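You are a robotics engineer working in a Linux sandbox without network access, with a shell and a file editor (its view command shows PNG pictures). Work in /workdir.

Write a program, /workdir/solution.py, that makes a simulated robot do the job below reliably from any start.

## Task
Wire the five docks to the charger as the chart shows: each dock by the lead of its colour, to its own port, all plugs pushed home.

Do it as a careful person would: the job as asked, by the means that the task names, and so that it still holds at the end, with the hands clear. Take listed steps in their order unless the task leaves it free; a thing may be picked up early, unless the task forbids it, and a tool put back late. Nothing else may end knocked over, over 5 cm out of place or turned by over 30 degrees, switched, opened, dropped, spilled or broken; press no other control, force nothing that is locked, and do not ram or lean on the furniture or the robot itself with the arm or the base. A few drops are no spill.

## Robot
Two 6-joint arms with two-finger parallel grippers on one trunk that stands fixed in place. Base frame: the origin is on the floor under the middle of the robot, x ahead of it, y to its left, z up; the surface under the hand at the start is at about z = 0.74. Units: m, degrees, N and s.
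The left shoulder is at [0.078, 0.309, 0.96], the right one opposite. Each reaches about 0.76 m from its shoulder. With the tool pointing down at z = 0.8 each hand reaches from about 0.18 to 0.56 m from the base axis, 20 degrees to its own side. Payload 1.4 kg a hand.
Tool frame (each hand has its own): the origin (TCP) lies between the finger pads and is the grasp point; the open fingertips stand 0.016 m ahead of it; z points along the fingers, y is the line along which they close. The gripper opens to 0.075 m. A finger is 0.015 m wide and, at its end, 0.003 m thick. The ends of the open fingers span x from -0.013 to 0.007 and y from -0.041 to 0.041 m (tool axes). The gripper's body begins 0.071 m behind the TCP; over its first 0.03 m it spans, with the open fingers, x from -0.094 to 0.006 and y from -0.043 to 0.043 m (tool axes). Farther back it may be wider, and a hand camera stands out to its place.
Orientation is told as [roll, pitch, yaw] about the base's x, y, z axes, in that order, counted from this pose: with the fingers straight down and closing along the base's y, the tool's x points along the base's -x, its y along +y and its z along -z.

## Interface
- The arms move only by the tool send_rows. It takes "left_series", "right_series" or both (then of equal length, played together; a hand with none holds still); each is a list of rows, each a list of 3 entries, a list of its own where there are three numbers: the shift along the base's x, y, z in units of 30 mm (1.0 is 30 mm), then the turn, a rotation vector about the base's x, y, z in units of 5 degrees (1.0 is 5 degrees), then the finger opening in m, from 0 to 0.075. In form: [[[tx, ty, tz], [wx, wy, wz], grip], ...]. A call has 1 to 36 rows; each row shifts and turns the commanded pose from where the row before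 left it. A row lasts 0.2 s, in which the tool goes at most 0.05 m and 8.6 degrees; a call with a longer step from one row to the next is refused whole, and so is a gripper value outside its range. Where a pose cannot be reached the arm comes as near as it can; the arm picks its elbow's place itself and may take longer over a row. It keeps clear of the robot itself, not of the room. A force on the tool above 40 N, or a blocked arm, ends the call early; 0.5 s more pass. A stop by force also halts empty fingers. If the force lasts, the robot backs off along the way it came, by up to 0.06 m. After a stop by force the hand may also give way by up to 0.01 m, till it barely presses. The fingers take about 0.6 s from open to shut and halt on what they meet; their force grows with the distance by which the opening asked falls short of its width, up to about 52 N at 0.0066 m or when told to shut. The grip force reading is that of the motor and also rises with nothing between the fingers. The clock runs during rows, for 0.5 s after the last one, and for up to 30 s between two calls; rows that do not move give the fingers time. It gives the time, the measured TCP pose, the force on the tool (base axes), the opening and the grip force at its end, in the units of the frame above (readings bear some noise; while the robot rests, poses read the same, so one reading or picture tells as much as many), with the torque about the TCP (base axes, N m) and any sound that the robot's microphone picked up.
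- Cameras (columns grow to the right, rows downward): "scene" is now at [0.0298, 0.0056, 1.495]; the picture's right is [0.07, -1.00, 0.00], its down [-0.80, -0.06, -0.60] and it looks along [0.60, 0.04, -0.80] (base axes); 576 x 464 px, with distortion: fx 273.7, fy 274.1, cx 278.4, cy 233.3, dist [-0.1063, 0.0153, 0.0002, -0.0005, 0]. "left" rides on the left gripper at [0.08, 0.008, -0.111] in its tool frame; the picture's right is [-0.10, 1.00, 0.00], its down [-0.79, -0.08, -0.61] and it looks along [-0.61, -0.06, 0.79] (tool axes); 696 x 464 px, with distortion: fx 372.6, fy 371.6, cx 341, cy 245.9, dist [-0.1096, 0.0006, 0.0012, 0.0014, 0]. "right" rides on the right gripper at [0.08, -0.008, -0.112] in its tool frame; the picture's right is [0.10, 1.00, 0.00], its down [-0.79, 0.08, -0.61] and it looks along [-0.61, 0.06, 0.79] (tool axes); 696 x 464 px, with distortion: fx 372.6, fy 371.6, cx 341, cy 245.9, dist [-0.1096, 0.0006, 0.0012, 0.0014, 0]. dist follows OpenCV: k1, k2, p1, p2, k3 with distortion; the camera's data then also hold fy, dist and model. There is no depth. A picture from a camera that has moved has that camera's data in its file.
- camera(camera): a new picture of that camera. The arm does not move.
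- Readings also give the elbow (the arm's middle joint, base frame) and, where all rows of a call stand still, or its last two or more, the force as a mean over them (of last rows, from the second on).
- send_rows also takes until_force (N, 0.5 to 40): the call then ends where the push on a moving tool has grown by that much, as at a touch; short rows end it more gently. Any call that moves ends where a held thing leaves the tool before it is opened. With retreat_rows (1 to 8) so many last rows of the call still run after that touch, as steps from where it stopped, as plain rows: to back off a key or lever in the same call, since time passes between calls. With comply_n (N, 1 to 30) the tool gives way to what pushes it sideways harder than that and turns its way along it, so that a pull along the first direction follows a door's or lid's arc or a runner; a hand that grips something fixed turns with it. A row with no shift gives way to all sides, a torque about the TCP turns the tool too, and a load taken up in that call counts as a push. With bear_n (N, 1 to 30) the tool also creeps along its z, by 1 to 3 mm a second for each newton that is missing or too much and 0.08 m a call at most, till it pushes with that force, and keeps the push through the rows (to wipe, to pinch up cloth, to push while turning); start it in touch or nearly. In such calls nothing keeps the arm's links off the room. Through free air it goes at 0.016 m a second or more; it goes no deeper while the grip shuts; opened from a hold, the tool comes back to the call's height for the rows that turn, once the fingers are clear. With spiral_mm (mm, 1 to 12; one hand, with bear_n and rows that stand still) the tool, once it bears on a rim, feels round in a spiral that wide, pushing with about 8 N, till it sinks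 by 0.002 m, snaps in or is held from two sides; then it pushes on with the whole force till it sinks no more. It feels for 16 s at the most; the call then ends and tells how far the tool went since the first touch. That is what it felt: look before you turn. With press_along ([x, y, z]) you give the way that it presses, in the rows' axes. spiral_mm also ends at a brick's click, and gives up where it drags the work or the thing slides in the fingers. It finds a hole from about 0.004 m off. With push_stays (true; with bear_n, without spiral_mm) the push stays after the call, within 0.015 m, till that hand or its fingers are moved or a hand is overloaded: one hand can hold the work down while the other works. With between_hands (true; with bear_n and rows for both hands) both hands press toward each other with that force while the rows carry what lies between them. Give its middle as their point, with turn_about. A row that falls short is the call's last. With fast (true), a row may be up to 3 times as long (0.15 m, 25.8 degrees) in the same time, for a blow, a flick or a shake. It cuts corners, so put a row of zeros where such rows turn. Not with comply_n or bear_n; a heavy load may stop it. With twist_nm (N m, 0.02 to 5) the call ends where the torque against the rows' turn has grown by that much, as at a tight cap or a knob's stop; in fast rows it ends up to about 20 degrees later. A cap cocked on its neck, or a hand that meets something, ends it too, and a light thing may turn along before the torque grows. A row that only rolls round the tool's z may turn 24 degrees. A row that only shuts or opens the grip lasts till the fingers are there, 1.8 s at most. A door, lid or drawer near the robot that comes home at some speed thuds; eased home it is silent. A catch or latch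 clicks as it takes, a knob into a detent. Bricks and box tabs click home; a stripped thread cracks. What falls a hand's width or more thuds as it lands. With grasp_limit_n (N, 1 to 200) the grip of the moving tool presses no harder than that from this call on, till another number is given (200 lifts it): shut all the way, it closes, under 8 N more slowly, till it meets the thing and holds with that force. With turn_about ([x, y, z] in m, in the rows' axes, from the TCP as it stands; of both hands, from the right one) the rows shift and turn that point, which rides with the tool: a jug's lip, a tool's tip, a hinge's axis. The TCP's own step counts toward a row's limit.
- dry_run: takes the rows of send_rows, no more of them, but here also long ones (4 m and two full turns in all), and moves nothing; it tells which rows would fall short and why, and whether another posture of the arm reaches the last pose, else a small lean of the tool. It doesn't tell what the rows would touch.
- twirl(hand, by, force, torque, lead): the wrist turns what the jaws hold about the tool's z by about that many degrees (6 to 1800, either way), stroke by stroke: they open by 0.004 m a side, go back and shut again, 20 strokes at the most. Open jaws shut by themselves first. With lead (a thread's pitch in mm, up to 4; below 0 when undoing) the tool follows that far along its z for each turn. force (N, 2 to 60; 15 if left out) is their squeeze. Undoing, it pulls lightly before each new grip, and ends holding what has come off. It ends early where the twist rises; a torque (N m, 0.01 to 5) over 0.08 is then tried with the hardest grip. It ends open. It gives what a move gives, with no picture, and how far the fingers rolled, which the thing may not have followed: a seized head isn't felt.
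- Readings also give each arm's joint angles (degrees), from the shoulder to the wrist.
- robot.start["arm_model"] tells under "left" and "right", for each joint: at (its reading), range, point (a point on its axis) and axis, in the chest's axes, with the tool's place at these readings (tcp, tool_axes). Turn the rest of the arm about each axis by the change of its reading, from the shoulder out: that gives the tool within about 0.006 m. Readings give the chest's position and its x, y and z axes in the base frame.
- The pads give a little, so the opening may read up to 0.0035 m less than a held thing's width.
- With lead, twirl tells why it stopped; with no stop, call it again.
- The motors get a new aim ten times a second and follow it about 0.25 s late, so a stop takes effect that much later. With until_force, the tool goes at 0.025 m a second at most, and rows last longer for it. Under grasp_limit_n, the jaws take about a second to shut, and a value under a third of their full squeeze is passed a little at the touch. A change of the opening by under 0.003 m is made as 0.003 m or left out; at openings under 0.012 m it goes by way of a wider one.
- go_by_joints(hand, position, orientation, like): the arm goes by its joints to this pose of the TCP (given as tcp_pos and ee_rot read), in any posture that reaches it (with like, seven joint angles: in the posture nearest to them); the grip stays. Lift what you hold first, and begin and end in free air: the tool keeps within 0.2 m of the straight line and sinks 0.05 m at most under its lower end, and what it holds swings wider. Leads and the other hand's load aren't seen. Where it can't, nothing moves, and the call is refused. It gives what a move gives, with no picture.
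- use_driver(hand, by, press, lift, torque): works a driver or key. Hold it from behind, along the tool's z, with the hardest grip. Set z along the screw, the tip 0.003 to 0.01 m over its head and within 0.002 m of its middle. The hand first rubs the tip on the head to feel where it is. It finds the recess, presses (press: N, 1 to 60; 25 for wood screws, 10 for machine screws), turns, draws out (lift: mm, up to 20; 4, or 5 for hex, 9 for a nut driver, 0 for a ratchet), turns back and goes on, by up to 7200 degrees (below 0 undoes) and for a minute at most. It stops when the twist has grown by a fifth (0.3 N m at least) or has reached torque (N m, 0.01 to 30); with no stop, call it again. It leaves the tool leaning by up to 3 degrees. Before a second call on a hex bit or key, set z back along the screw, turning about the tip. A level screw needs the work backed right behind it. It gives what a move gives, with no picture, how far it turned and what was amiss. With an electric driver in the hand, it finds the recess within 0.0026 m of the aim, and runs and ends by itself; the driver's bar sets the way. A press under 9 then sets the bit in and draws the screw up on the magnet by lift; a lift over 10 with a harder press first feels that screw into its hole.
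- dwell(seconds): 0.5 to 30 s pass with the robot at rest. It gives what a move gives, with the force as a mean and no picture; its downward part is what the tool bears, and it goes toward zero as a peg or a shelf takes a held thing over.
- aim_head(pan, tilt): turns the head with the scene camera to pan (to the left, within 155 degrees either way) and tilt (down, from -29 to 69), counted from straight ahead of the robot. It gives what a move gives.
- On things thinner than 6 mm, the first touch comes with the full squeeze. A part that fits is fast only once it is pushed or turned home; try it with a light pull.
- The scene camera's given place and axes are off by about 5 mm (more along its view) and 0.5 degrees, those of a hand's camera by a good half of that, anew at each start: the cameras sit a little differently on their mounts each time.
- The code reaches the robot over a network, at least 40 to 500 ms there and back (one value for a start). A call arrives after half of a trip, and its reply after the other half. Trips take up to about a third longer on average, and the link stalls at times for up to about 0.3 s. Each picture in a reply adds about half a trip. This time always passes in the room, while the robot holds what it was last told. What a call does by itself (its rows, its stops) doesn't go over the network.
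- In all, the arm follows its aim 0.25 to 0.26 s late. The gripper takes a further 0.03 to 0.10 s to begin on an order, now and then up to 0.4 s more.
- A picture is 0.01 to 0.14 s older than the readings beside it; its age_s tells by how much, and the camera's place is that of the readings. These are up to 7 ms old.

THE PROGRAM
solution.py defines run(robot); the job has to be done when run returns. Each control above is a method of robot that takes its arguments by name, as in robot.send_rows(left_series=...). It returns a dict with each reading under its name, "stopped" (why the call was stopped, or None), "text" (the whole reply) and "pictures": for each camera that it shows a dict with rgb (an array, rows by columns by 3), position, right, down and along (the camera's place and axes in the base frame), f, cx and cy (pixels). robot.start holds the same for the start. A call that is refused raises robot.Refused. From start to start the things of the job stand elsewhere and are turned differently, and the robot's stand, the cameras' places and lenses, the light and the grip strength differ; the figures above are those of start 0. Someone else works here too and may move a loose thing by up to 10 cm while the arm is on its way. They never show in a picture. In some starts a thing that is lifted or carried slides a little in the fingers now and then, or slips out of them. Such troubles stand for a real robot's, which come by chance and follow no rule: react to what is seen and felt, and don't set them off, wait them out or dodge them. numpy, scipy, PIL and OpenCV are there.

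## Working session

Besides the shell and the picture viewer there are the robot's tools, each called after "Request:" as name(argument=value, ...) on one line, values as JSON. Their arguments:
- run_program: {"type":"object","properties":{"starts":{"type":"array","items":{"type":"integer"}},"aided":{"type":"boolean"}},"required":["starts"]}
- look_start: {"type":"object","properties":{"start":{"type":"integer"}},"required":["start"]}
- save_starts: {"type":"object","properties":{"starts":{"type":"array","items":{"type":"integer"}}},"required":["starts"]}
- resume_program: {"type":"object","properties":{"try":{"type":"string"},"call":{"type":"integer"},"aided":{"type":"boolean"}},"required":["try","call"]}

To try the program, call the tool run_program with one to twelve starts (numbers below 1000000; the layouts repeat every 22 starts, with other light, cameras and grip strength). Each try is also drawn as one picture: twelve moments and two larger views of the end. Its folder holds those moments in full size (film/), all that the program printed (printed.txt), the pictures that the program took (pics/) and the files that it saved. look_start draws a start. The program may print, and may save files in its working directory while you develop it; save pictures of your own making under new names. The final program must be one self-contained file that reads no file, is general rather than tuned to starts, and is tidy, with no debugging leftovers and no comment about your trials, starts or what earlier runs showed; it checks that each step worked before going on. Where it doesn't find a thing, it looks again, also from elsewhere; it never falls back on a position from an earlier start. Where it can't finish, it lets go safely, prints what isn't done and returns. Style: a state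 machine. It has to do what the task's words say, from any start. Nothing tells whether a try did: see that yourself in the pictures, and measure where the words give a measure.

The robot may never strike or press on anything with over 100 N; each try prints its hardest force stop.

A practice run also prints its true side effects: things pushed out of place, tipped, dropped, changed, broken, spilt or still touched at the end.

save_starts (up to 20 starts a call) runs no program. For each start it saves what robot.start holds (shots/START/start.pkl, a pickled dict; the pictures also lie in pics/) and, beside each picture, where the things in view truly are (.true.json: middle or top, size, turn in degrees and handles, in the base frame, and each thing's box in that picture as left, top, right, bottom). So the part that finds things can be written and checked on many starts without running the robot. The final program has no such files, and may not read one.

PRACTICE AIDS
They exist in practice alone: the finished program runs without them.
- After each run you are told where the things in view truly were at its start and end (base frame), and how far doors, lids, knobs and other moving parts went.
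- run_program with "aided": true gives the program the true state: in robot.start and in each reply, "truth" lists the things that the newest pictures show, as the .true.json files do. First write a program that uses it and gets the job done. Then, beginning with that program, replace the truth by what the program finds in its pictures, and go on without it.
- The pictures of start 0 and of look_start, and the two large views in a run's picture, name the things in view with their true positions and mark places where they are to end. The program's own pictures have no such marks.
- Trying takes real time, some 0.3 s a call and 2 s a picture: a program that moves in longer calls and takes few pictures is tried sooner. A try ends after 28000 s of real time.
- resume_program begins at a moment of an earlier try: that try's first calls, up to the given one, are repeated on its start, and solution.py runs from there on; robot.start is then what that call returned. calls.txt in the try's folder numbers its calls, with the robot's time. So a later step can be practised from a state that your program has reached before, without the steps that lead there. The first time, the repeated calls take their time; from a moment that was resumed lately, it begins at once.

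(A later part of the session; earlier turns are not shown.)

Request:
run_program(starts=[223,228,235,224,226,227,229,234,237,239,236,220], aided=true)

```text
start 223: the program ran to its end; ended at 1132 s after 502 calls; force stops 0; side effects: none; picture: runs/052_start223/film.png
truly, at the start (base frame, m): blue lead middle [0.387, 0.136, 0.742]; blue flat plug middle [0.378, 0.382, 0.745], turned 2.0 degrees; blue small plug middle [0.394, -0.11, 0.745], turned -178.0 degrees; green lead middle [0.294, -0.012, 0.742]; green flat plug middle [0.288, 0.234, 0.745], turned 2.0 degrees; green small plug middle [0.301, -0.256, 0.745], turned -178.0 degrees; pink lead middle [0.442, 0.018, 0.742]; pink flat plug middle [0.457, 0.264, 0.745], turned -3.0 degrees; pink small plug middle [0.427, -0.227, 0.745], turned 177.0 degrees; yellow lead middle [0.363, 0.132, 0.745]; yellow flat plug middle [0.329, 0.368, 0.745], turned 6.0 degrees; yellow small plug middle [0.336, -0.095, 0.746], turned 162.0 degrees; red lead middle [0.361, -0.041, 0.742]; red flat plug middle [0.361, 0.197, 0.745], turned -3.0 degrees; red small plug middle [0.375, -0.28, 0.745], turned -178.0 degrees; cordless face brush middle [0.563, -0.15, 0.865], turned -90.0 degrees
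truly, at the end (base frame, m): blue lead middle [0.381, 0.304, 0.755]; blue flat plug middle [0.501, 0.131, 0.774], turned 90.0 degrees; blue small plug middle [0.421, 0.48, 0.774], turned -89.0 degrees; green lead middle [0.346, 0.258, 0.758]; green flat plug middle [0.501, 0.167, 0.774], turned -90.0 degrees; green small plug middle [0.42, 0.39, 0.774], turned -90.0 degrees; pink lead middle [0.38, -0.037, 0.754]; pink flat plug middle [0.501, 0.059, 0.774], turned -90.0 degrees; pink small plug middle [0.501, -0.15, 0.774], turned -90.0 degrees; yellow lead middle [0.39, -0.092, 0.758]; yellow flat plug middle [0.501, 0.095, 0.774], turned -89.0 degrees; yellow small plug middle [0.421, -0.29, 0.775], turned -90.0 degrees; red lead middle [0.4, -0.175, 0.769]; red flat plug middle [0.501, 0.023, 0.774], turned -89.0 degrees; red small plug middle [0.42, -0.38, 0.774], turned -91.0 degrees; cordless toothbrush middle [0.483, 0.48, 0.883], turned -90.0 degrees
chart: the blue lead joins dock 1 and port 2, from the left
chart: the green lead joins dock 2 and port 1, from the left
chart: the pink lead joins dock 3 and port 4, from the left
chart: the red lead joins dock 5 and port 5, from the left
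chart: the yellow lead joins dock 4 and port 3, from the left
the red lead's dock plug is home
the pink lead's dock plug is home
the yellow lead's dock plug is home
grasp: something is in the fingers' way at the yellow lead's charger plug
the yellow lead's charger plug is home
the red lead's charger plug is home
the pink lead's charger plug is home
the blue lead's dock plug is home
grasp: the fingers closed to 0.0 m on the blue lead's charger plug
the blue lead's charger plug is home
the green lead's dock plug is home
the green lead's charger plug is home
the yellow lead's dock plug is not home
the yellow lead's dock plug is in, to be looked at
all five docks are wired

start 228: the program ran to its end; ended at 951 s after 431 calls; force stops 0; side effects: none; picture: runs/052_start228/film.png
truly, at the start (base frame, m): blue lead middle [0.406, 0.112, 0.742]; blue flat plug middle [0.403, 0.358, 0.745], turned 1.0 degrees; blue small plug middle [0.409, -0.135, 0.745], turned -179.0 degrees; green lead middle [0.32, 0.006, 0.742]; green flat plug middle [0.265, 0.243, 0.745], turned 23.0 degrees; green small plug middle [0.35, -0.235, 0.745], turned -172.0 degrees; pink lead middle [0.462, 0.104, 0.742]; pink flat plug middle [0.465, 0.35, 0.745], turned -1.0 degrees; pink small plug middle [0.459, -0.142, 0.745], turned 179.0 degrees; yellow lead middle [0.319, 0.126, 0.743]; yellow flat plug middle [0.3, 0.368, 0.745], turned 11.0 degrees; yellow small plug middle [0.324, -0.118, 0.745], turned -180.0 degrees; red lead middle [0.362, 0.105, 0.742]; red flat plug middle [0.364, 0.351, 0.745], turned 0.0 degrees; red small plug middle [0.361, -0.14, 0.745], turned 180.0 degrees; cordless flosser middle [0.483, 0.44, 0.881], turned -90.0 degrees
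truly, at the end (base frame, m): blue lead middle [0.375, 0.343, 0.755]; blue flat plug middle [0.501, 0.181, 0.774], turned -90.0 degrees; blue small plug middle [0.421, 0.53, 0.774], turned -89.0 degrees; green lead middle [0.347, 0.304, 0.76]; green flat plug middle [0.501, 0.217, 0.774], turned -90.0 degrees; green small plug middle [0.419, 0.44, 0.774], turned -89.0 degrees; pink lead middle [0.383, 0.024, 0.752]; pink flat plug middle [0.501, 0.109, 0.774], turned -90.0 degrees; pink small plug middle [0.501, -0.1, 0.774], turned -90.0 degrees; yellow lead middle [0.398, -0.04, 0.756]; yellow flat plug middle [0.501, 0.145, 0.774], turned -90.0 degrees; yellow small plug middle [0.421, -0.24, 0.774], turned -91.0 degrees; red lead middle [0.399, -0.123, 0.759]; red flat plug middle [0.501, 0.073, 0.774], turned -89.0 degrees; red small plug middle [0.42, -0.329, 0.774], turned -92.0 degrees; cordless toothbrush middle [0.483, 0.53, 0.883], turned -90.0 degrees
chart: the blue lead joins dock 1 and port 2, from the left
chart: the green lead joins dock 2 and port 1, from the left
chart: the pink lead joins dock 3 and port 4, from the left
chart: the red lead joins dock 5 and port 5, from the left
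chart: the yellow lead joins dock 4 and port 3, from the left
the red lead's dock plug is home
the yellow lead's dock plug is home
the pink lead's dock plug is home
the red lead's charger plug is home
grasp: the fingers closed to 0.0112 m on the yellow lead's charger plug
the yellow lead's charger plug is home
the pink lead's charger plug is home
the blue lead's dock plug is home
the blue lead's charger plug is home
the green lead's dock plug is home
the green lead's charger plug is home
all five docks are wired

start 235: the program ran to its end; ended at 887 s after 394 calls; force stops 1, the hardest at 40 N; side effects: none; picture: runs/052_start235/film.png
truly, at the start (base frame, m): blue lead middle [0.403, 0.058, 0.742]; blue flat plug middle [0.405, 0.304, 0.745], turned -1.0 degrees; blue small plug middle [0.4, -0.188, 0.745], turned 179.0 degrees; green lead middle [0.272, 0.092, 0.742]; green flat plug middle [0.276, 0.338, 0.745], turned -1.0 degrees; green small plug middle [0.268, -0.153, 0.745], turned 179.0 degrees; pink lead middle [0.468, 0.06, 0.742]; pink flat plug middle [0.482, 0.305, 0.745], turned -3.0 degrees; pink small plug middle [0.454, -0.186, 0.745], turned 177.0 degrees; yellow lead middle [0.315, 0.097, 0.742]; yellow flat plug middle [0.311, 0.343, 0.745], turned 1.0 degrees; yellow small plug middle [0.318, -0.149, 0.745], turned -179.0 degrees; red lead middle [0.383, -0.01, 0.742]; red flat plug middle [0.381, 0.236, 0.745], turned 1.0 degrees; red small plug middle [0.386, -0.255, 0.745], turned -179.0 degrees; cordless flosser middle [0.483, 0.39, 0.881], turned -90.0 degrees
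truly, at the end (base frame, m): blue lead middle [0.376, 0.292, 0.755]; blue flat plug middle [0.501, 0.131, 0.774], turned -90.0 degrees; blue small plug middle [0.421, 0.48, 0.774], turned -89.0 degrees; green lead middle [0.346, 0.255, 0.759]; green flat plug middle [0.501, 0.167, 0.774], turned -90.0 degrees; green small plug middle [0.42, 0.39, 0.774], turned -90.0 degrees; pink lead middle [0.38, -0.035, 0.753]; pink flat plug middle [0.501, 0.059, 0.774], turned -90.0 degrees; pink small plug middle [0.501, -0.15, 0.774], turned -90.0 degrees; yellow lead middle [0.389, -0.092, 0.757]; yellow flat plug middle [0.5, 0.094, 0.774], turned -88.0 degrees; yellow small plug middle [0.421, -0.29, 0.774], turned -91.0 degrees; red lead middle [0.402, -0.175, 0.762]; red flat plug middle [0.501, 0.023, 0.774], turned -89.0 degrees; red small plug middle [0.42, -0.38, 0.774], turned -91.0 degrees; cordless toothbrush middle [0.483, 0.48, 0.883], turned -90.0 degrees
chart: the blue lead joins dock 1 and port 2, from the left
chart: the green lead joins dock 2 and port 1, from the left
chart: the pink lead joins dock 3 and port 4, from the left
chart: the red lead joins dock 5 and port 5, from the left
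chart: the yellow lead joins dock 4 and port 3, from the left
the red lead's dock plug is home
the pink lead's dock plug is home
the red lead's charger plug is home
the yellow lead's dock plug is home
the yellow lead's charger plug is home
the pink lead's charger plug is home
the blue lead's dock plug is home
the blue lead's charger plug is home
the green lead's dock plug is home
the green lead's charger plug is home
all five docks are wired

start 224: the program ran to its end; ended at 1068 s after 477 calls; force stops 1, the hardest at 40 N; side effects: none; picture: runs/052_start224/film.png
truly, at the start (base frame, m): blue lead middle [0.358, -0.039, 0.742]; blue flat plug middle [0.354, 0.207, 0.745], turned 1.0 degrees; blue small plug middle [0.361, -0.285, 0.745], turned -179.0 degrees; green lead middle [0.263, -0.189, 0.742]; green flat plug middle [0.237, 0.055, 0.745], turned 7.0 degrees; green small plug middle [0.287, -0.432, 0.745], turned -176.0 degrees; pink lead middle [0.43, -0.059, 0.742]; pink flat plug middle [0.456, 0.186, 0.745], turned -6.0 degrees; pink small plug middle [0.404, -0.303, 0.745], turned 174.0 degrees; yellow lead middle [0.3, -0.113, 0.745]; yellow flat plug middle [0.286, 0.13, 0.745], turned 16.0 degrees; yellow small plug middle [0.269, -0.355, 0.745], turned 176.0 degrees; red lead middle [0.284, -0.009, 0.742]; red flat plug middle [0.235, 0.229, 0.745], turned 10.0 degrees; red small plug middle [0.328, -0.246, 0.745], turned -170.0 degrees; cordless flosser middle [0.433, 0.29, 0.881], turned -90.0 degrees
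truly, at the end (base frame, m): blue lead middle [0.326, 0.193, 0.754]; blue flat plug middle [0.451, 0.031, 0.774], turned -90.0 degrees; blue small plug middle [0.371, 0.38, 0.774], turned -89.0 degrees; green lead middle [0.295, 0.159, 0.758]; green flat plug middle [0.451, 0.067, 0.774], turned -89.0 degrees; green small plug middle [0.369, 0.29, 0.773], turned -90.0 degrees; pink lead middle [0.34, -0.118, 0.755]; pink flat plug middle [0.451, -0.041, 0.774], turned -90.0 degrees; pink small plug middle [0.451, -0.25, 0.774], turned -90.0 degrees; yellow lead middle [0.349, -0.188, 0.756]; yellow flat plug middle [0.451, -0.005, 0.774], turned -89.0 degrees; yellow small plug middle [0.371, -0.389, 0.774], turned -92.0 degrees; red lead middle [0.348, -0.274, 0.764]; red flat plug middle [0.451, -0.077, 0.774], turned -89.0 degrees; red small plug middle [0.37, -0.48, 0.774], turned -91.0 degrees; cordless nail buffer middle [0.433, -0.48, 0.861], turned -90.0 degrees
chart: the blue lead joins dock 1 and port 2, from the left
chart: the green lead joins dock 2 and port 1, from the left
chart: the pink lead joins dock 3 and port 4, from the left
chart: the red lead joins dock 5 and port 5, from the left
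chart: the yellow lead joins dock 4 and port 3, from the left
the yellow lead's dock plug is home
the red lead's dock plug is home
the pink lead's dock plug is home
grasp: something is in the fingers' way at the yellow lead's charger plug
the yellow lead's charger plug is home
the pink lead's charger plug is home
the red lead's charger plug is home
the blue lead's dock plug is home
the blue lead's charger plug is home
the green lead's dock plug is home
the green lead's charger plug is home
all five docks are wired

start 226: the program ran to its end; ended at 1353 s after 560 calls; force stops 0; side effects: none; picture: runs/052_start226/film.png
truly, at the start (base frame, m): blue lead middle [0.431, -0.095, 0.742]; blue flat plug middle [0.485, 0.142, 0.745], turned -10.0 degrees; blue small plug middle [0.38, -0.334, 0.745], turned 168.0 degrees; green lead middle [0.273, 0.021, 0.742]; green flat plug middle [0.276, 0.267, 0.745], turned -1.0 degrees; green small plug middle [0.27, -0.224, 0.745], turned 179.0 degrees; pink lead middle [0.503, 0.057, 0.742]; pink flat plug middle [0.559, 0.295, 0.745], turned -15.0 degrees; pink small plug middle [0.472, -0.186, 0.745], turned 176.0 degrees; yellow lead middle [0.317, 0.089, 0.742]; yellow flat plug middle [0.294, 0.334, 0.745], turned 5.0 degrees; yellow small plug middle [0.339, -0.157, 0.745], turned -175.0 degrees; red lead middle [0.433, -0.002, 0.744]; red flat plug middle [0.474, 0.234, 0.745], turned -11.0 degrees; red small plug middle [0.415, -0.243, 0.747], turned 173.0 degrees; cordless toothbrush middle [0.483, 0.43, 0.883], turned -90.0 degrees
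truly, at the end (base frame, m): blue lead middle [0.382, 0.241, 0.755]; blue flat plug middle [0.501, 0.081, 0.774], turned -90.0 degrees; blue small plug middle [0.421, 0.43, 0.774], turned -89.0 degrees; green lead middle [0.346, 0.208, 0.757]; green flat plug middle [0.501, 0.117, 0.774], turned -90.0 degrees; green small plug middle [0.419, 0.34, 0.773], turned -90.0 degrees; pink lead middle [0.38, -0.083, 0.754]; pink flat plug middle [0.501, 0.009, 0.774], turned -90.0 degrees; pink small plug middle [0.501, -0.2, 0.774], turned -90.0 degrees; yellow lead middle [0.391, -0.141, 0.757]; yellow flat plug middle [0.501, 0.045, 0.774], turned -90.0 degrees; yellow small plug middle [0.421, -0.34, 0.774], turned -91.0 degrees; red lead middle [0.401, -0.223, 0.761]; red flat plug middle [0.501, -0.027, 0.774], turned -89.0 degrees; red small plug middle [0.42, -0.43, 0.774], turned -91.0 degrees; cordless toothbrush middle [0.483, 0.43, 0.883], turned -90.0 degrees
chart: the blue lead joins dock 1 and port 2, from the left
chart: the green lead joins dock 2 and port 1, from the left
chart: the pink lead joins dock 3 and port 4, from the left
chart: the red lead joins dock 5 and port 5, from the left
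chart: the yellow lead joins dock 4 and port 3, from the left
the red lead's dock plug is home
the pink lead's dock plug is home
grasp: the fingers closed to 0.0172 m on the blue lead's charger plug
the red lead's charger plug is home
the yellow lead's dock plug is home
the yellow lead's charger plug is home
the pink lead's charger plug is home
the blue lead's dock plug is home
grasp: the fingers closed to 0.0099 m on the blue lead's charger plug
grasp: the fingers closed to 0.0 m on the blue lead's charger plug
the blue lead's charger plug is home
the green lead's dock plug is home
the green lead's charger plug is home
all five docks are wired

start 227: the program ran to its end; ended at 2231 s after 1029 calls; force stops 0; side effects: none; picture: runs/052_start227/film.png
truly, at the start (base frame, m): blue lead middle [0.403, 0.07, 0.742]; blue flat plug middle [0.403, 0.316, 0.745], turned 0.0 degrees; blue small plug middle [0.403, -0.176, 0.745], turned -180.0 degrees; green lead middle [0.309, -0.032, 0.742]; green flat plug middle [0.308, 0.214, 0.745], turned 1.0 degrees; green small plug middle [0.315, -0.277, 0.745], turned -179.0 degrees; pink lead middle [0.467, 0.037, 0.742]; pink flat plug middle [0.446, 0.282, 0.745], turned 5.0 degrees; pink small plug middle [0.487, -0.209, 0.745], turned -175.0 degrees; yellow lead middle [0.38, 0.178, 0.744]; yellow flat plug middle [0.375, 0.422, 0.745], turned 4.0 degrees; yellow small plug middle [0.329, -0.055, 0.745], turned 155.0 degrees; red lead middle [0.332, 0.057, 0.748]; red flat plug middle [0.361, 0.298, 0.748], turned 57.0 degrees; red small plug middle [0.347, -0.186, 0.746], turned -128.0 degrees; cordless flosser middle [0.483, 0.39, 0.881], turned -90.0 degrees
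truly, at the end (base frame, m): blue lead middle [0.381, 0.294, 0.76]; blue flat plug middle [0.5, 0.133, 0.774], turned -94.0 degrees; green lead middle [0.305, 0.205, 0.722]; green flat plug middle [0.453, 0.137, 0.752], turned -65.0 degrees; green small plug middle [0.216, 0.227, 0.563], turned 111.0 degrees; pink lead middle [0.387, -0.022, 0.752]; pink flat plug middle [0.501, 0.059, 0.774], turned -90.0 degrees; pink small plug middle [0.501, -0.15, 0.774], turned -90.0 degrees; yellow lead middle [0.389, -0.09, 0.758]; yellow flat plug middle [0.501, 0.095, 0.774], turned -89.0 degrees; yellow small plug middle [0.421, -0.289, 0.774], turned -92.0 degrees; red lead middle [0.4, -0.174, 0.761]; red flat plug middle [0.501, 0.023, 0.774], turned -89.0 degrees; red small plug middle [0.42, -0.379, 0.774], turned -92.0 degrees; cordless flosser middle [0.483, 0.39, 0.881], turned -90.0 degrees; cordless toothbrush middle [0.483, 0.48, 0.883], turned -90.0 degrees
chart: the blue lead joins dock 1 and port 2, from the left
chart: the green lead joins dock 2 and port 1, from the left
chart: the pink lead joins dock 3 and port 4, from the left
chart: the red lead joins dock 5 and port 5, from the left
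chart: the yellow lead joins dock 4 and port 3, from the left
the pink lead's dock plug is home
grasp: the fingers closed to 0.0 m on the red lead's dock plug
grasp: the fingers closed to 0.0 m on the red lead's dock plug
grasp: the fingers closed to 0.0 m on the red lead's dock plug
grasp: the right arm stopped: stopped in row 5 (right hand): the arm was blocked (forearm on something outside); the commanded pose is now the measured one
grasp: the fingers closed to 0.0 m on the red lead's dock plug
the red lead's dock plug is home
the yellow lead's dock plug is home
the pink lead's charger plug is home
the red lead's charger plug is home
align: the yellow lead's charger plug is not in the hand as it should be
the yellow lead's charger plug is not home
the yellow lead's charger plug is home
grasp: the fingers closed to 0.0159 m on the blue lead's dock plug
tug: the fingers closed to 0.0 m on the cord of the blue lead's dock plug
grasp: the fingers closed to 0.0148 m on the blue lead's dock plug
grasp: the blue lead's charger plug does not lie where it was seen
grasp: the blue lead's charger plug does not lie where it was seen
grasp: the blue lead's charger plug does not lie where it was seen
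grasp: the blue lead's charger plug does not lie where it was seen
the green lead's charger plug is home
the blue lead's dock plug is home
grasp: the fingers closed to 0.0174 m on the blue lead's charger plug
the blue lead's charger plug is home
the green lead's charger plug is not home
tug: the left arm stopped: stopped in row 4 (left hand): the held thing left the tool; the commanded pose is now the measured one

start 229: the program ran to its end; ended at 906 s after 395 calls; force stops 0; side effects: none; picture: runs/052_start229/film.png
truly, at the start (base frame, m): blue lead middle [0.33, 0.121, 0.742]; blue flat plug middle [0.291, 0.364, 0.745], turned 8.0 degrees; blue small plug middle [0.369, -0.121, 0.745], turned -171.0 degrees; green lead middle [0.251, 0.069, 0.743]; green flat plug middle [0.246, 0.314, 0.745], turned -1.0 degrees; green small plug middle [0.218, -0.166, 0.745], turned 157.0 degrees; pink lead middle [0.383, -0.025, 0.742]; pink flat plug middle [0.379, 0.221, 0.745], turned 1.0 degrees; pink small plug middle [0.386, -0.271, 0.745], turned -179.0 degrees; yellow lead middle [0.243, -0.028, 0.742]; yellow flat plug middle [0.222, 0.215, 0.745], turned 4.0 degrees; yellow small plug middle [0.261, -0.272, 0.745], turned -180.0 degrees; red lead middle [0.319, -0.027, 0.743]; red flat plug middle [0.329, 0.219, 0.746], turned -4.0 degrees; red small plug middle [0.319, -0.272, 0.745], turned -179.0 degrees; cordless face brush middle [0.513, -0.2, 0.865], turned -90.0 degrees
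truly, at the end (base frame, m): blue lead middle [0.324, 0.244, 0.755]; blue flat plug middle [0.451, 0.081, 0.774], turned -91.0 degrees; blue small plug middle [0.371, 0.43, 0.774], turned -89.0 degrees; green lead middle [0.295, 0.207, 0.762]; green flat plug middle [0.451, 0.117, 0.774], turned -90.0 degrees; green small plug middle [0.369, 0.34, 0.774], turned -90.0 degrees; pink lead middle [0.33, -0.086, 0.753]; pink flat plug middle [0.451, 0.009, 0.774], turned -90.0 degrees; pink small plug middle [0.451, -0.2, 0.774], turned -90.0 degrees; yellow lead middle [0.341, -0.141, 0.757]; yellow flat plug middle [0.451, 0.045, 0.774], turned -90.0 degrees; yellow small plug middle [0.371, -0.34, 0.774], turned -91.0 degrees; red lead middle [0.351, -0.223, 0.761]; red flat plug middle [0.451, -0.027, 0.774], turned -90.0 degrees; red small plug middle [0.37, -0.429, 0.774], turned -92.0 degrees; cordless toothbrush middle [0.433, 0.43, 0.883], turned -90.0 degrees
chart: the blue lead joins dock 1 and port 2, from the left
chart: the green lead joins dock 2 and port 1, from the left
chart: the pink lead joins dock 3 and port 4, from the left
chart: the red lead joins dock 5 and port 5, from the left
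chart: the yellow lead joins dock 4 and port 3, from the left
the red lead's dock plug is home
the yellow lead's dock plug is home
the pink lead's dock plug is home
the red lead's charger plug is home
the yellow lead's charger plug is home
the pink lead's charger plug is home
the blue lead's dock plug is home
the blue lead's charger plug is home
the green lead's dock plug is home
the green lead's charger plug is home
all five docks are wired

start 234: the program ran to its end; ended at 1143 s after 425 calls; force stops 0; side effects: none; picture: runs/052_start234/film.png
truly, at the start (base frame, m): blue lead middle [0.442, -0.039, 0.743]; blue flat plug middle [0.439, 0.2, 0.745], turned 1.0 degrees; blue small plug middle [0.374, -0.25, 0.75], turned 132.0 degrees; green lead middle [0.337, -0.176, 0.742]; green flat plug middle [0.345, 0.069, 0.745], turned -2.0 degrees; green small plug middle [0.329, -0.421, 0.745], turned 178.0 degrees; pink lead middle [0.5, -0.11, 0.742]; pink flat plug middle [0.492, 0.136, 0.745], turned 2.0 degrees; pink small plug middle [0.508, -0.356, 0.745], turned -178.0 degrees; yellow lead middle [0.367, -0.05, 0.742]; yellow flat plug middle [0.369, 0.196, 0.745], turned 0.0 degrees; yellow small plug middle [0.364, -0.297, 0.745], turned 179.0 degrees; red lead middle [0.426, -0.163, 0.742]; red flat plug middle [0.403, 0.077, 0.745], turned 2.0 degrees; red small plug middle [0.441, -0.403, 0.745], turned 179.0 degrees; cordless face brush middle [0.613, -0.3, 0.865], turned -90.0 degrees
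truly, at the end (base frame, m): blue lead middle [0.426, 0.142, 0.755]; blue flat plug middle [0.551, -0.019, 0.774], turned -90.0 degrees; blue small plug middle [0.471, 0.33, 0.774], turned -90.0 degrees; green lead middle [0.396, 0.105, 0.759]; green flat plug middle [0.551, 0.017, 0.773], turned -90.0 degrees; green small plug middle [0.47, 0.24, 0.774], turned -90.0 degrees; pink lead middle [0.43, -0.186, 0.753]; pink flat plug middle [0.551, -0.091, 0.774], turned -90.0 degrees; pink small plug middle [0.551, -0.3, 0.774], turned -90.0 degrees; yellow lead middle [0.441, -0.24, 0.756]; yellow flat plug middle [0.551, -0.055, 0.774], turned -90.0 degrees; yellow small plug middle [0.471, -0.44, 0.774], turned -91.0 degrees; red lead middle [0.45, -0.325, 0.767]; red flat plug middle [0.551, -0.127, 0.774], turned -90.0 degrees; red small plug middle [0.47, -0.53, 0.774], turned -91.0 degrees; cordless foot file middle [0.533, -0.44, 0.86], turned -90.0 degrees
chart: the blue lead joins dock 1 and port 2, from the left
chart: the green lead joins dock 2 and port 1, from the left
chart: the pink lead joins dock 3 and port 4, from the left
chart: the red lead joins dock 5 and port 5, from the left
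chart: the yellow lead joins dock 4 and port 3, from the left
the red lead's dock plug is home
the pink lead's dock plug is home
the yellow lead's dock plug is home
the yellow lead's charger plug is home
the pink lead's charger plug is home
the red lead's charger plug is home
grasp: something is in the fingers' way at the blue lead's dock plug
the blue lead's dock plug is home
the blue lead's charger plug is home
the green lead's dock plug is home
the green lead's charger plug is home
all five docks are wired

start 237: the program ran to its end; ended at 1989 s after 810 calls; force stops 0; side effects: none; picture: runs/052_start237/film.png
truly, at the start (base frame, m): blue lead middle [0.39, -0.038, 0.745]; blue flat plug middle [0.496, 0.161, 0.745], turned -39.0 degrees; blue small plug middle [0.395, -0.272, 0.745], turned -170.0 degrees; green lead middle [0.298, -0.006, 0.742]; green flat plug middle [0.293, 0.24, 0.745], turned 1.0 degrees; green small plug middle [0.303, -0.25, 0.745], turned -179.0 degrees; pink lead middle [0.429, 0.06, 0.742]; pink flat plug middle [0.422, 0.305, 0.745], turned 2.0 degrees; pink small plug middle [0.44, -0.186, 0.745], turned -178.0 degrees; yellow lead middle [0.33, 0.118, 0.742]; yellow flat plug middle [0.327, 0.364, 0.745], turned 1.0 degrees; yellow small plug middle [0.333, -0.128, 0.745], turned -179.0 degrees; red lead middle [0.365, 0.089, 0.742]; red flat plug middle [0.362, 0.335, 0.745], turned 1.0 degrees; red small plug middle [0.368, -0.156, 0.745], turned -179.0 degrees; cordless flosser middle [0.483, 0.39, 0.881], turned -90.0 degrees
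truly, at the end (base frame, m): blue lead middle [0.381, 0.304, 0.76]; blue flat plug middle [0.501, 0.132, 0.774], turned -91.0 degrees; blue small plug middle [0.421, 0.48, 0.775], turned 90.0 degrees; green lead middle [0.348, 0.275, 0.753]; green flat plug middle [0.501, 0.167, 0.774], turned -90.0 degrees; green small plug middle [0.419, 0.39, 0.773], turned -90.0 degrees; pink lead middle [0.396, -0.025, 0.753]; pink flat plug middle [0.501, 0.059, 0.773], turned -90.0 degrees; pink small plug middle [0.501, -0.15, 0.774], turned -89.0 degrees; yellow lead middle [0.393, -0.087, 0.759]; yellow flat plug middle [0.501, 0.094, 0.774], turned -88.0 degrees; yellow small plug middle [0.421, -0.289, 0.774], turned -92.0 degrees; red lead middle [0.396, -0.174, 0.762]; red flat plug middle [0.5, 0.022, 0.774], turned -86.0 degrees; red small plug middle [0.419, -0.379, 0.774], turned -94.0 degrees; cordless toothbrush middle [0.483, 0.48, 0.883], turned -90.0 degrees
chart: the blue lead joins dock 1 and port 2, from the left
chart: the green lead joins dock 2 and port 1, from the left
chart: the pink lead joins dock 3 and port 4, from the left
chart: the red lead joins dock 5 and port 5, from the left
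chart: the yellow lead joins dock 4 and port 3, from the left
the yellow lead's dock plug is home
the pink lead's dock plug is home
the red lead's dock plug is home
the red lead's charger plug is home
the pink lead's charger plug is home
the yellow lead's charger plug is home
the blue lead's charger plug is home
grasp: the fingers closed to 0.0097 m on the blue lead's dock plug
grasp: the fingers closed to 0.0 m on the blue lead's dock plug
grasp: the fingers closed to 0.0097 m on the blue lead's dock plug
grasp: the fingers closed to 0.0 m on the blue lead's dock plug
grasp: the fingers closed to 0.0 m on the blue lead's dock plug
the green lead's dock plug is home
the green lead's charger plug is home
grasp: something is in the fingers' way at the blue lead's dock plug
grasp: the fingers closed to 0.0097 m on the blue lead's dock plug
the blue lead's dock plug is home
all five docks are wired

start 239: the program ran to its end; ended at 995 s after 409 calls; force stops 0; side effects: none; picture: runs/052_start239/film.png
truly, at the start (base frame, m): blue lead middle [0.427, 0.0, 0.744]; blue flat plug middle [0.435, 0.243, 0.745], turned -10.0 degrees; blue small plug middle [0.444, -0.245, 0.745], turned -175.0 degrees; green lead middle [0.335, -0.087, 0.742]; green flat plug middle [0.335, 0.159, 0.745], turned 0.0 degrees; green small plug middle [0.335, -0.332, 0.745], turned -180.0 degrees; pink lead middle [0.53, -0.046, 0.742]; pink flat plug middle [0.54, 0.2, 0.745], turned -3.0 degrees; pink small plug middle [0.519, -0.291, 0.745], turned 177.0 degrees; yellow lead middle [0.404, 0.081, 0.742]; yellow flat plug middle [0.416, 0.326, 0.745], turned -3.0 degrees; yellow small plug middle [0.393, -0.165, 0.745], turned 177.0 degrees; red lead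 middle [0.447, -0.068, 0.745]; red flat plug middle [0.415, 0.174, 0.748], turned 5.0 degrees; red small plug middle [0.467, -0.307, 0.745], turned 175.0 degrees; cordless flosser middle [0.533, 0.29, 0.881], turned -90.0 degrees
truly, at the end (base frame, m): blue lead middle [0.425, 0.192, 0.755]; blue flat plug middle [0.551, 0.031, 0.774], turned -90.0 degrees; blue small plug middle [0.471, 0.38, 0.773], turned -89.0 degrees; green lead middle [0.396, 0.154, 0.759]; green flat plug middle [0.551, 0.067, 0.773], turned -90.0 degrees; green small plug middle [0.47, 0.29, 0.774], turned -89.0 degrees; pink lead middle [0.429, -0.145, 0.755]; pink flat plug middle [0.551, -0.041, 0.774], turned -89.0 degrees; pink small plug middle [0.551, -0.25, 0.774], turned -90.0 degrees; yellow lead middle [0.45, -0.193, 0.754]; yellow flat plug middle [0.551, -0.005, 0.774], turned -90.0 degrees; yellow small plug middle [0.471, -0.39, 0.774], turned -91.0 degrees; red lead middle [0.45, -0.273, 0.758]; red flat plug middle [0.551, -0.077, 0.774], turned -89.0 degrees; red small plug middle [0.47, -0.48, 0.774], turned -92.0 degrees; cordless nail buffer middle [0.533, -0.48, 0.861], turned -90.0 degrees
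chart: the blue lead joins dock 1 and port 2, from the left
chart: the green lead joins dock 2 and port 1, from the left
chart: the pink lead joins dock 3 and port 4, from the left
chart: the red lead joins dock 5 and port 5, from the left
chart: the yellow lead joins dock 4 and port 3, from the left
the red lead's dock plug is home
the pink lead's dock plug is home
the yellow lead's dock plug is home
the pink lead's charger plug is home
the red lead's charger plug is home
the yellow lead's charger plug is home
the blue lead's dock plug is home
the blue lead's charger plug is home
the green lead's dock plug is home
the green lead's charger plug is home
all five docks are wired

start 236: the program ran to its end; ended at 1243 s after 571 calls; force stops 1, the hardest at 40 N; side effects: none; picture: runs/052_start236/film.png
truly, at the start (base frame, m): blue lead middle [0.451, 0.16, 0.743]; blue flat plug middle [0.427, 0.402, 0.745], turned -1.0 degrees; blue small plug middle [0.441, -0.077, 0.746], turned 165.0 degrees; green lead middle [0.373, 0.013, 0.742]; green flat plug middle [0.34, 0.256, 0.745], turned 8.0 degrees; green small plug middle [0.405, -0.23, 0.745], turned -172.0 degrees; pink lead middle [0.504, 0.087, 0.742]; pink flat plug middle [0.496, 0.333, 0.745], turned 2.0 degrees; pink small plug middle [0.511, -0.159, 0.745], turned -178.0 degrees; yellow lead middle [0.418, 0.093, 0.742]; yellow flat plug middle [0.369, 0.333, 0.745], turned 11.0 degrees; yellow small plug middle [0.466, -0.147, 0.745], turned -171.0 degrees; red lead middle [0.42, 0.078, 0.745]; red flat plug middle [0.435, 0.321, 0.748], turned -8.0 degrees; red small plug middle [0.419, -0.165, 0.745], turned 178.0 degrees; cordless nail buffer middle [0.533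, -0.33, 0.861], turned -90.0 degrees
truly, at the end (base frame, m): blue lead middle [0.424, 0.344, 0.753]; blue flat plug middle [0.551, 0.181, 0.774], turned -90.0 degrees; blue small plug middle [0.471, 0.53, 0.774], turned -89.0 degrees; green lead middle [0.396, 0.309, 0.758]; green flat plug middle [0.551, 0.217, 0.774], turned -90.0 degrees; green small plug middle [0.47, 0.44, 0.774], turned -90.0 degrees; pink lead middle [0.438, 0.032, 0.753]; pink flat plug middle [0.551, 0.109, 0.774], turned -91.0 degrees; pink small plug middle [0.551, -0.1, 0.774], turned -90.0 degrees; yellow lead middle [0.449, -0.043, 0.756]; yellow flat plug middle [0.551, 0.145, 0.774], turned -90.0 degrees; yellow small plug middle [0.471, -0.24, 0.774], turned -91.0 degrees; red lead middle [0.45, -0.123, 0.758]; red flat plug middle [0.551, 0.072, 0.774], turned -88.0 degrees; red small plug middle [0.469, -0.329, 0.774], turned -92.0 degrees; cordless toothbrush middle [0.533, 0.53, 0.883], turned -90.0 degrees
chart: the blue lead joins dock 1 and port 2, from the left
chart: the green lead joins dock 2 and port 1, from the left
chart: the pink lead joins dock 3 and port 4, from the left
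chart: the red lead joins dock 5 and port 5, from the left
chart: the yellow lead joins dock 4 and port 3, from the left
the red lead's dock plug is home
the yellow lead's dock plug is home
grasp: something is in the fingers' way at the pink lead's dock plug
grasp: a pose is out of reach
setting down: the left hand has no room where it is to go
the pink lead's dock plug is home
the red lead's charger plug is home
grasp: the fingers closed to 0.0223 m on the yellow lead's charger plug
the yellow lead's charger plug is home
the pink lead's charger plug is home
grasp: something is in the fingers' way at the blue lead's dock plug
the blue lead's dock plug is home
the blue lead's charger plug is home
the green lead's dock plug is home
the green lead's charger plug is home
all five docks are wired

start 220: the program ran to its end; ended at 2218 s after 1145 calls; force stops 0; side effects: charge green lead a on the floor; charge green lead b on the floor; picture: runs/052_start220/film.png
truly, at the start (base frame, m): blue lead middle [0.449, -0.026, 0.743]; blue flat plug middle [0.45, 0.218, 0.745], turned -1.0 degrees; blue small plug middle [0.456, -0.27, 0.746], turned -178.0 degrees; green lead middle [0.451, -0.186, 0.744]; green flat plug middle [0.519, 0.048, 0.746], turned -17.0 degrees; green small plug middle [0.393, -0.422, 0.745], turned 166.0 degrees; pink lead middle [0.514, -0.037, 0.742]; pink flat plug middle [0.516, 0.209, 0.745], turned 0.0 degrees; pink small plug middle [0.511, -0.283, 0.745], turned 180.0 degrees; yellow lead middle [0.332, -0.012, 0.742]; yellow flat plug middle [0.344, 0.234, 0.745], turned -3.0 degrees; yellow small plug middle [0.32, -0.258, 0.745], turned 177.0 degrees; red lead middle [0.389, -0.079, 0.742]; red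 flat plug middle [0.402, 0.167, 0.745], turned -3.0 degrees; red small plug middle [0.377, -0.323, 0.745], turned 177.0 degrees; cordless foot file middle [0.533, -0.39, 0.86], turned -90.0 degrees
truly, at the end (base frame, m): blue lead middle [0.453, 0.215, 0.752]; blue flat plug middle [0.551, 0.031, 0.774], turned 90.0 degrees; blue small plug middle [0.471, 0.38, 0.774], turned -90.0 degrees; green lead middle [0.334, 0.769, 0.101]; green flat plug middle [0.323, 0.621, 0.014], turned -42.0 degrees; green small plug middle [0.309, 0.908, 0.01], turned -145.0 degrees; pink lead middle [0.43, -0.134, 0.753]; pink flat plug middle [0.551, -0.041, 0.774], turned -90.0 degrees; pink small plug middle [0.55, -0.25, 0.774], turned -90.0 degrees; yellow lead middle [0.441, -0.191, 0.757]; yellow flat plug middle [0.551, -0.005, 0.774], turned -90.0 degrees; yellow small plug middle [0.471, -0.39, 0.774], turned -90.0 degrees; red lead middle [0.452, -0.274, 0.761]; red flat plug middle [0.551, -0.077, 0.774], turned -89.0 degrees; red small plug middle [0.47, -0.48, 0.774], turned -91.0 degrees; cordless toothbrush middle [0.533, 0.38, 0.883], turned -90.0 degrees
r its cord shows
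tug: neither the green lead's dock plug nor its cord shows
tug: neither the green lead's dock plug nor its cord shows
tug: neither the green lead's dock plug nor its cord shows
tug: neither the green lead's dock plug nor its cord shows
tug: neither the green lead's dock plug nor its cord shows
tug: neither the green lead's dock plug nor its cord shows
tug: neither the green lead's dock plug nor its cord shows
tug: neither the green lead's dock plug nor its cord shows
tug: neither the green lead's dock plug nor its cord shows
tug: neither the green lead's dock plug nor its cord shows
tug: neither the green lead's dock plug nor its cord shows
tug: neither the green lead's dock plug nor its cord shows
tug: no piece of the cord of the green lead's charger plug can be taken
tug: no piece of the cord of the green lead's charger plug can be taken
tug: no piece of the cord of the green lead's charger plug can be taken
tug: no piece of the cord of the green lead's charger plug can be taken
tug: no piece of the cord of the green lead's charger plug can be taken
tug: no piece of the cord of the green lead's charger plug can be taken
tug: no piece of the cord of the green lead's charger plug can be taken
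tug: no piece of the cord of the green lead's charger plug can be taken
tug: no piece of the cord of the green lead's charger plug can be taken
tug: no piece of the cord of the green lead's charger plug can be taken
tug: no piece of the cord of the green lead's charger plug can be taken
tug: no piece of the cord of the green lead's charger plug can be taken
tug: no piece of the cord of the green lead's charger plug can be taken
tug: no piece of the cord of the green lead's charger plug can be taken
tug: neither the green lead's dock plug nor its cord shows
tug: neither the green lead's dock plug nor its cord shows
tug: neither the green lead's dock plug nor its cord shows
tug: neither the green lead's dock plug nor its cord shows
tug: neither the green lead's dock plug nor its cord shows
tug: neither the green lead's dock plug nor its cord shows
tug: neither the green lead's dock plug nor its cord shows
tug: neither the green lead's dock plug nor its cord shows
tug: neither the green lead's dock plug nor its cord shows
tug: neither the green lead's dock plug nor its cord shows
tug: neither the green lead's dock plug nor its cord shows
tug: neither the green lead's dock plug nor its cord shows
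tug: neither the green lead's dock plug nor its cord shows
```

```bash
cd /workdir && python3 dev/brief.py 052_start220 | cut -c1-330 | head -48
```

```text
 socket err 5.8 [6, 7, 7, 7, 6, 6, 8, 8, 7, 6] chart True [1.11 0.87 0.27]
Rs #63 at [0.374 -0.323] yaw -93 w 12.0 grip right 43 low 0.04 0.012 align#73 [0.8 0.3] push *snap
Ys #83 at [0.317 -0.255] yaw -93 w 12.6 grip right 0 stage [0.39 -0.27] -45 low 0.01 0.012
Ys #95 at [0.387 -0.269] yaw -48 w 12.3 ttilt -3 h13 grip right 43 low 0.07 0.012 align#105 [0 0] push *snap
Ps #115 at [0.507 -0.281] yaw -90 w 12.6 grip right 43 land [2.5 0.8 0.8] fixed low 0.02 0.012 align#126 [-0.1 -0] push *snap
Gf #136 at [0.514 0.049] yaw 68 w 15.9 FLANKED grip left 15 flip stage [0.36 0.54] 105 tow low 0.01 0.0158
Bf #150 at [0.448 0.219] yaw 89 w 15.6 grip left 28 stage [0.42 0.51] 30 tow low 0.04 0.0156
Rf #164 at [0.379 -0.054] yaw 81 w 16.4 grip right 43 low 0.04 0.016 align#174 [-2.1 -0] [0.1 0.1] push *snap
Yf #187 at [0.33 0.011] yaw 81 w 16.6 grip right 43 low 0.05 0.016 align#197 [-1.1 0.1] [0.3 0.7] push *snap
Pf #210 at [0.512 0.179] yaw 87 w 16.2 grip right 48 !! SETBACK something is in the fingers' way at Pf low 0.06 0.028 recover#218
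Pf #221 at [0.512 0.18] yaw 87 w 16.1 grip left 15 stage [0.51 0.15] 30 low 0.01 0.0158
Pf #233 at [0.513 0.15] yaw 52 w 16.6 grip left 43 low 0.01 0.016 align#243 [2.3 -3.4] [-1.6 5.2] [-1.8 2] [0.1 0.4] push *snap
Bs #262 at [0.416 0.056] yaw -77 w 12.3 ttilt -1 FLANKED grip right 0 flip stage [0.435 0.03] -75 land [4 1.9 -3.6] fixed low 0.01 0.012
Bs #276 at [0.437 0.023] yaw -77 w 12.3 grip left 43 low 0.02 0.012 align#287 [0.2 -0] push STOP r11 l the arm was blocked STOP r11 l the arm was blocked *snap
Bf #302 at [0.427 0.525] yaw 51 w 16.3 grip left 43 low 0.03 0.016 align#313 [0.2 2.4] [0.3 0.3] push *snap
Gs #326 at [0.396 0.055] yaw -88 w 12.2 grip left 43 land [1.2 -0.3 0.6] fixed low 0.03 0.012 align#337 [-0.2 3.3] [-0.5 1.1] [0.8 0.7] push *snap
Gf #353 notseen near [0.36 0.54] true [0.37, 0.697, 0.727] notseen near [0.36 0.54] true [0.37, 0.697, 0.727] search#357 notseen near [0.43 -0.55] true [0.37, 0.697, 0.727] notseen near [0.43 -0.35] true [0.37, 0.697, 0.727] notseen near [0.43 -0.15] true [0.37, 0.697, 0.727] notseen near [0.43 0.05] true [0.37, 0.697, 0.727]
Gf #369 notseen near [0.52 0.3] true [0.37, 0.697, 0.727] notseen near [0.52 0.3] true [0.37, 0.697, 0.727] search#373 tug#373 piece [0.388 0.323] left -12 to [0.345 0.42] land [0.7 1 2.3] fixed *pop *thud, thud inspect#385 Rs 0.02 0.7 Ys 0.02 0.5 Ps 0.02 1.7 Ps 0.04 1.3 Rf 0.01 -0.1 Pf 0.03 -2.4 Yf 0.01 -0.6 Bf 0.01 -0.1 Gs 0.8
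Gf #403 notseen near [0.52 0.3] true [0.323, 0.621, 0.014] notseen near [0.52 0.3] true [0.323, 0.621, 0.014] search#407 notseen near [0.43 -0.55] true [0.323, 0.621, 0.014] notseen near [0.43 -0.35] true [0.323, 0.621, 0.014] notseen near [0.43 -0.15] true [0.323, 0.621, 0.014] notseen near [0.43 0.05] true [0.323, 0.621, 0.014
Gf #428 notseen near [0.52 0.3] true [0.323, 0.621, 0.014] notseen near [0.52 0.3] true [0.323, 0.621, 0.014] search#432 tug#432 !! SETBACK no piece of the cord of Gf can be taken recover#436
Gf #439 notseen near [0.52 0.3] true [0.323, 0.621, 0.014] notseen near [0.52 0.3] true [0.323, 0.621, 0.014] search#443 notseen near [0.43 -0.55] true [0.323, 0.621, 0.014] notseen near [0.43 -0.35] true [0.323, 0.621, 0.014] notseen near [0.43 -0.15] true [0.323, 0.621, 0.014] notseen near [0.43 0.05] true [0.323, 0.621, 0.014
Gf #464 notseen near [0.52 0.3] true [0.323, 0.621, 0.014] notseen near [0.52 0.3] true [0.323, 0.621, 0.014] search#468 tug#468 !! SETBACK no piece of the cord of Gf can be taken recover#472
Gf #475 notseen near [0.52 0.3] true [0.323, 0.621, 0.014] notseen near [0.52 0.3] true [0.323, 0.621, 0.014] search#479 notseen near [0.43 -0.55] true [0.323, 0.621, 0.014] notseen near [0.43 -0.35] true [0.323, 0.621, 0.014] notseen near [0.43 -0.15] true [0.323, 0.621, 0.014] notseen near [0.43 0.05] true [0.323, 0.621, 0.014
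Gf #500 notseen near [0.52 0.3] true [0.323, 0.621, 0.014] notseen near [0.52 0.3] true [0.323, 0.621, 0.014] search#504 tug#504 !! SETBACK no piece of the cord of Gf can be taken recover#508
Gf #511 notseen near [0.52 0.3] true [0.323, 0.621, 0.014] notseen near [0.52 0.3] true [0.323, 0.621, 0.014] search#515 notseen near [0.43 -0.55] true [0.323, 0.621, 0.014] notseen near [0.43 -0.35] true [0.323, 0.621, 0.014] notseen near [0.43 -0.15] true [0.323, 0.621, 0.014] notseen near [0.43 0.05] true [0.323, 0.621, 0.014
Gf #536 notseen near [0.52 0.3] true [0.323, 0.621, 0.014] notseen near [0.52 0.3] true [0.323, 0.621, 0.014] search#540 tug#540 !! SETBACK no piece of the cord of Gf can be taken recover#544
Gf #547 notseen near [0.52 0.3] true [0.323, 0.621, 0.014] notseen near [0.52 0.3] true [0.323, 0.621, 0.014] search#551 notseen near [0.43 -0.55] true [0.323, 0.621, 0.014] notseen near [0.43 -0.35] true [0.323, 0.621, 0.014] notseen near [0.43 -0.15] true [0.323, 0.621, 0.014] notseen near [0.43 0.05] true [0.323, 0.621, 0.014
Gf #572 notseen near [0.52 0.3] true [0.323, 0.621, 0.014] notseen near [0.52 0.3] true [0.323, 0.621, 0.014] search#576 tug#576 !! SETBACK no piece of the cord of Gf can be taken recover#580
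Gf #583 notseen near [0.52 0.3] true [0.323, 0.621, 0.014] notseen near [0.52 0.3] true [0.323, 0.621, 0.014] search#587 notseen near [0.43 -0.55] true [0.323, 0.621, 0.014] notseen near [0.43 -0.35] true [0.323, 0.621, 0.014] notseen near [0.43 -0.15] true [0.323, 0.621, 0.014] notseen near [0.43 0.05] true [0.323, 0.621, 0.014
Gf #608 notseen near [0.52 0.3] true [0.323, 0.621, 0.014] notseen near [0.52 0.3] true [0.323, 0.621, 0.014] search#612 tug#612 !! SETBACK no piece of the cord of Gf can be taken recover#616
Gf #619 notseen near [0.52 0.3] true [0.323, 0.621, 0.014] notseen near [0.52 0.3] true [0.323, 0.621, 0.014] search#623 notseen near [0.43 -0.55] true [0.323, 0.621, 0.014] notseen near [0.43 -0.35] true [0.323, 0.621, 0.014] notseen near [0.43 -0.15] true [0.323, 0.621, 0.014] notseen near [0.43 0.05] true [0.323, 0.621, 0.014
Gs #644 search#644 tug#644 !! SETBACK neither Gs nor its cord shows recover#644
Gs #646 search#646 notseen near [0.43 -0.55] true [0.309, 0.908, 0.01] notseen near [0.43 -0.35] true [0.309, 0.908, 0.01] notseen near [0.43 -0.15] true [0.309, 0.908, 0.01] notseen near [0.43 0.05] true [0.309, 0.908, 0.01] notseen near [0.43 0.25] true [0.309, 0.908, 0.01] notseen near [0.43 0.45] true [0.309, 0.908, 0.01] tu
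Gs #662 search#662 tug#662 !! SETBACK neither Gs nor its cord shows recover#662
Gs #664 search#664 notseen near [0.43 -0.55] true [0.309, 0.908, 0.01] notseen near [0.43 -0.35] true [0.309, 0.908, 0.01] notseen near [0.43 -0.15] true [0.309, 0.908, 0.01] notseen near [0.43 0.05] true [0.309, 0.908, 0.01] notseen near [0.43 0.25] true [0.309, 0.908, 0.01] notseen near [0.43 0.45] true [0.309, 0.908, 0.01] tu
Gs #680 search#680 tug#680 !! SETBACK neither Gs nor its cord shows recover#680
Gs #682 search#682 notseen near [0.43 -0.55] true [0.309, 0.908, 0.01] notseen near [0.43 -0.35] true [0.309, 0.908, 0.01] notseen near [0.43 -0.15] true [0.309, 0.908, 0.01] notseen near [0.43 0.05] true [0.309, 0.908, 0.01] notseen near [0.43 0.25] true [0.309, 0.908, 0.01] notseen near [0.43 0.45] true [0.309, 0.908, 0.01] tu
Gs #698 search#698 tug#698 !! SETBACK neither Gs nor its cord shows recover#698
Gs #700 search#700 notseen near [0.43 -0.55] true [0.309, 0.908, 0.01] notseen near [0.43 -0.35] true [0.309, 0.908, 0.01] notseen near [0.43 -0.15] true [0.309, 0.908, 0.01] notseen near [0.43 0.05] true [0.309, 0.908, 0.01] notseen near [0.43 0.25] true [0.309, 0.908, 0.01] notseen near [0.43 0.45] true [0.309, 0.908, 0.01] tu
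Gs #716 search#716 tug#716 !! SETBACK neither Gs nor its cord shows recover#716
Gs #718 search#718 notseen near [0.43 -0.55] true [0.309, 0.908, 0.01] notseen near [0.43 -0.35] true [0.309, 0.908, 0.01] notseen near [0.43 -0.15] true [0.309, 0.908, 0.01] notseen near [0.43 0.05] true [0.309, 0.908, 0.01] notseen near [0.43 0.25] true [0.309, 0.908, 0.01] notseen near [0.43 0.45] true [0.309, 0.908, 0.01] tu
Gs #734 search#734 tug#734 !! SETBACK neither Gs nor its cord shows recover#734
Gs #736 search#736 notseen near [0.43 -0.55] true [0.309, 0.908, 0.01] notseen near [0.43 -0.35] true [0.309, 0.908, 0.01] notseen near [0.43 -0.15] true [0.309, 0.908, 0.01] notseen near [0.43 0.05] true [0.309, 0.908, 0.01] notseen near [0.43 0.25] true [0.309, 0.908, 0.01] notseen near [0.43 0.45] true [0.309, 0.908, 0.01] tu
Gs #752 search#752 tug#752 !! SETBACK neither Gs nor its cord shows recover#752
Gs #754 search#754 notseen near [0.43 -0.55] true [0.309, 0.908, 0.01] notseen near [0.43 -0.35] true [0.309, 0.908, 0.01] notseen near [0.43 -0.15] true [0.309, 0.908, 0.01] notseen near [0.43 0.05] true [0.309, 0.908, 0.01] notseen near [0.43 0.25] true [0.309, 0.908, 0.01] notseen near [0.43 0.45] true [0.309, 0.908, 0.01] tu
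Gs #770 search#770 tug#770 !! SETBACK neither Gs nor its cord shows recover#770
Gf #772 notseen near [0.52 0.3] true [0.323, 0.621, 0.014] notseen near [0.52 0.3] true [0.323, 0.621, 0.014] search#776 tug#776 !! SETBACK no piece of the cord of Gf can be taken recover#780
Gf #783 notseen near [0.52 0.3] true [0.323, 0.621, 0.014] notseen near [0.52 0.3] true [0.323, 0.621, 0.014] search#787 notseen near [0.43 -0.55] true [0.323, 0.621, 0.014] notseen near [0.43 -0.35] true [0.323, 0.621, 0.014] notseen near [0.43 -0.15] true [0.323, 0.621, 0.014] notseen near [0.43 0.05] true [0.323, 0.621, 0.014
```

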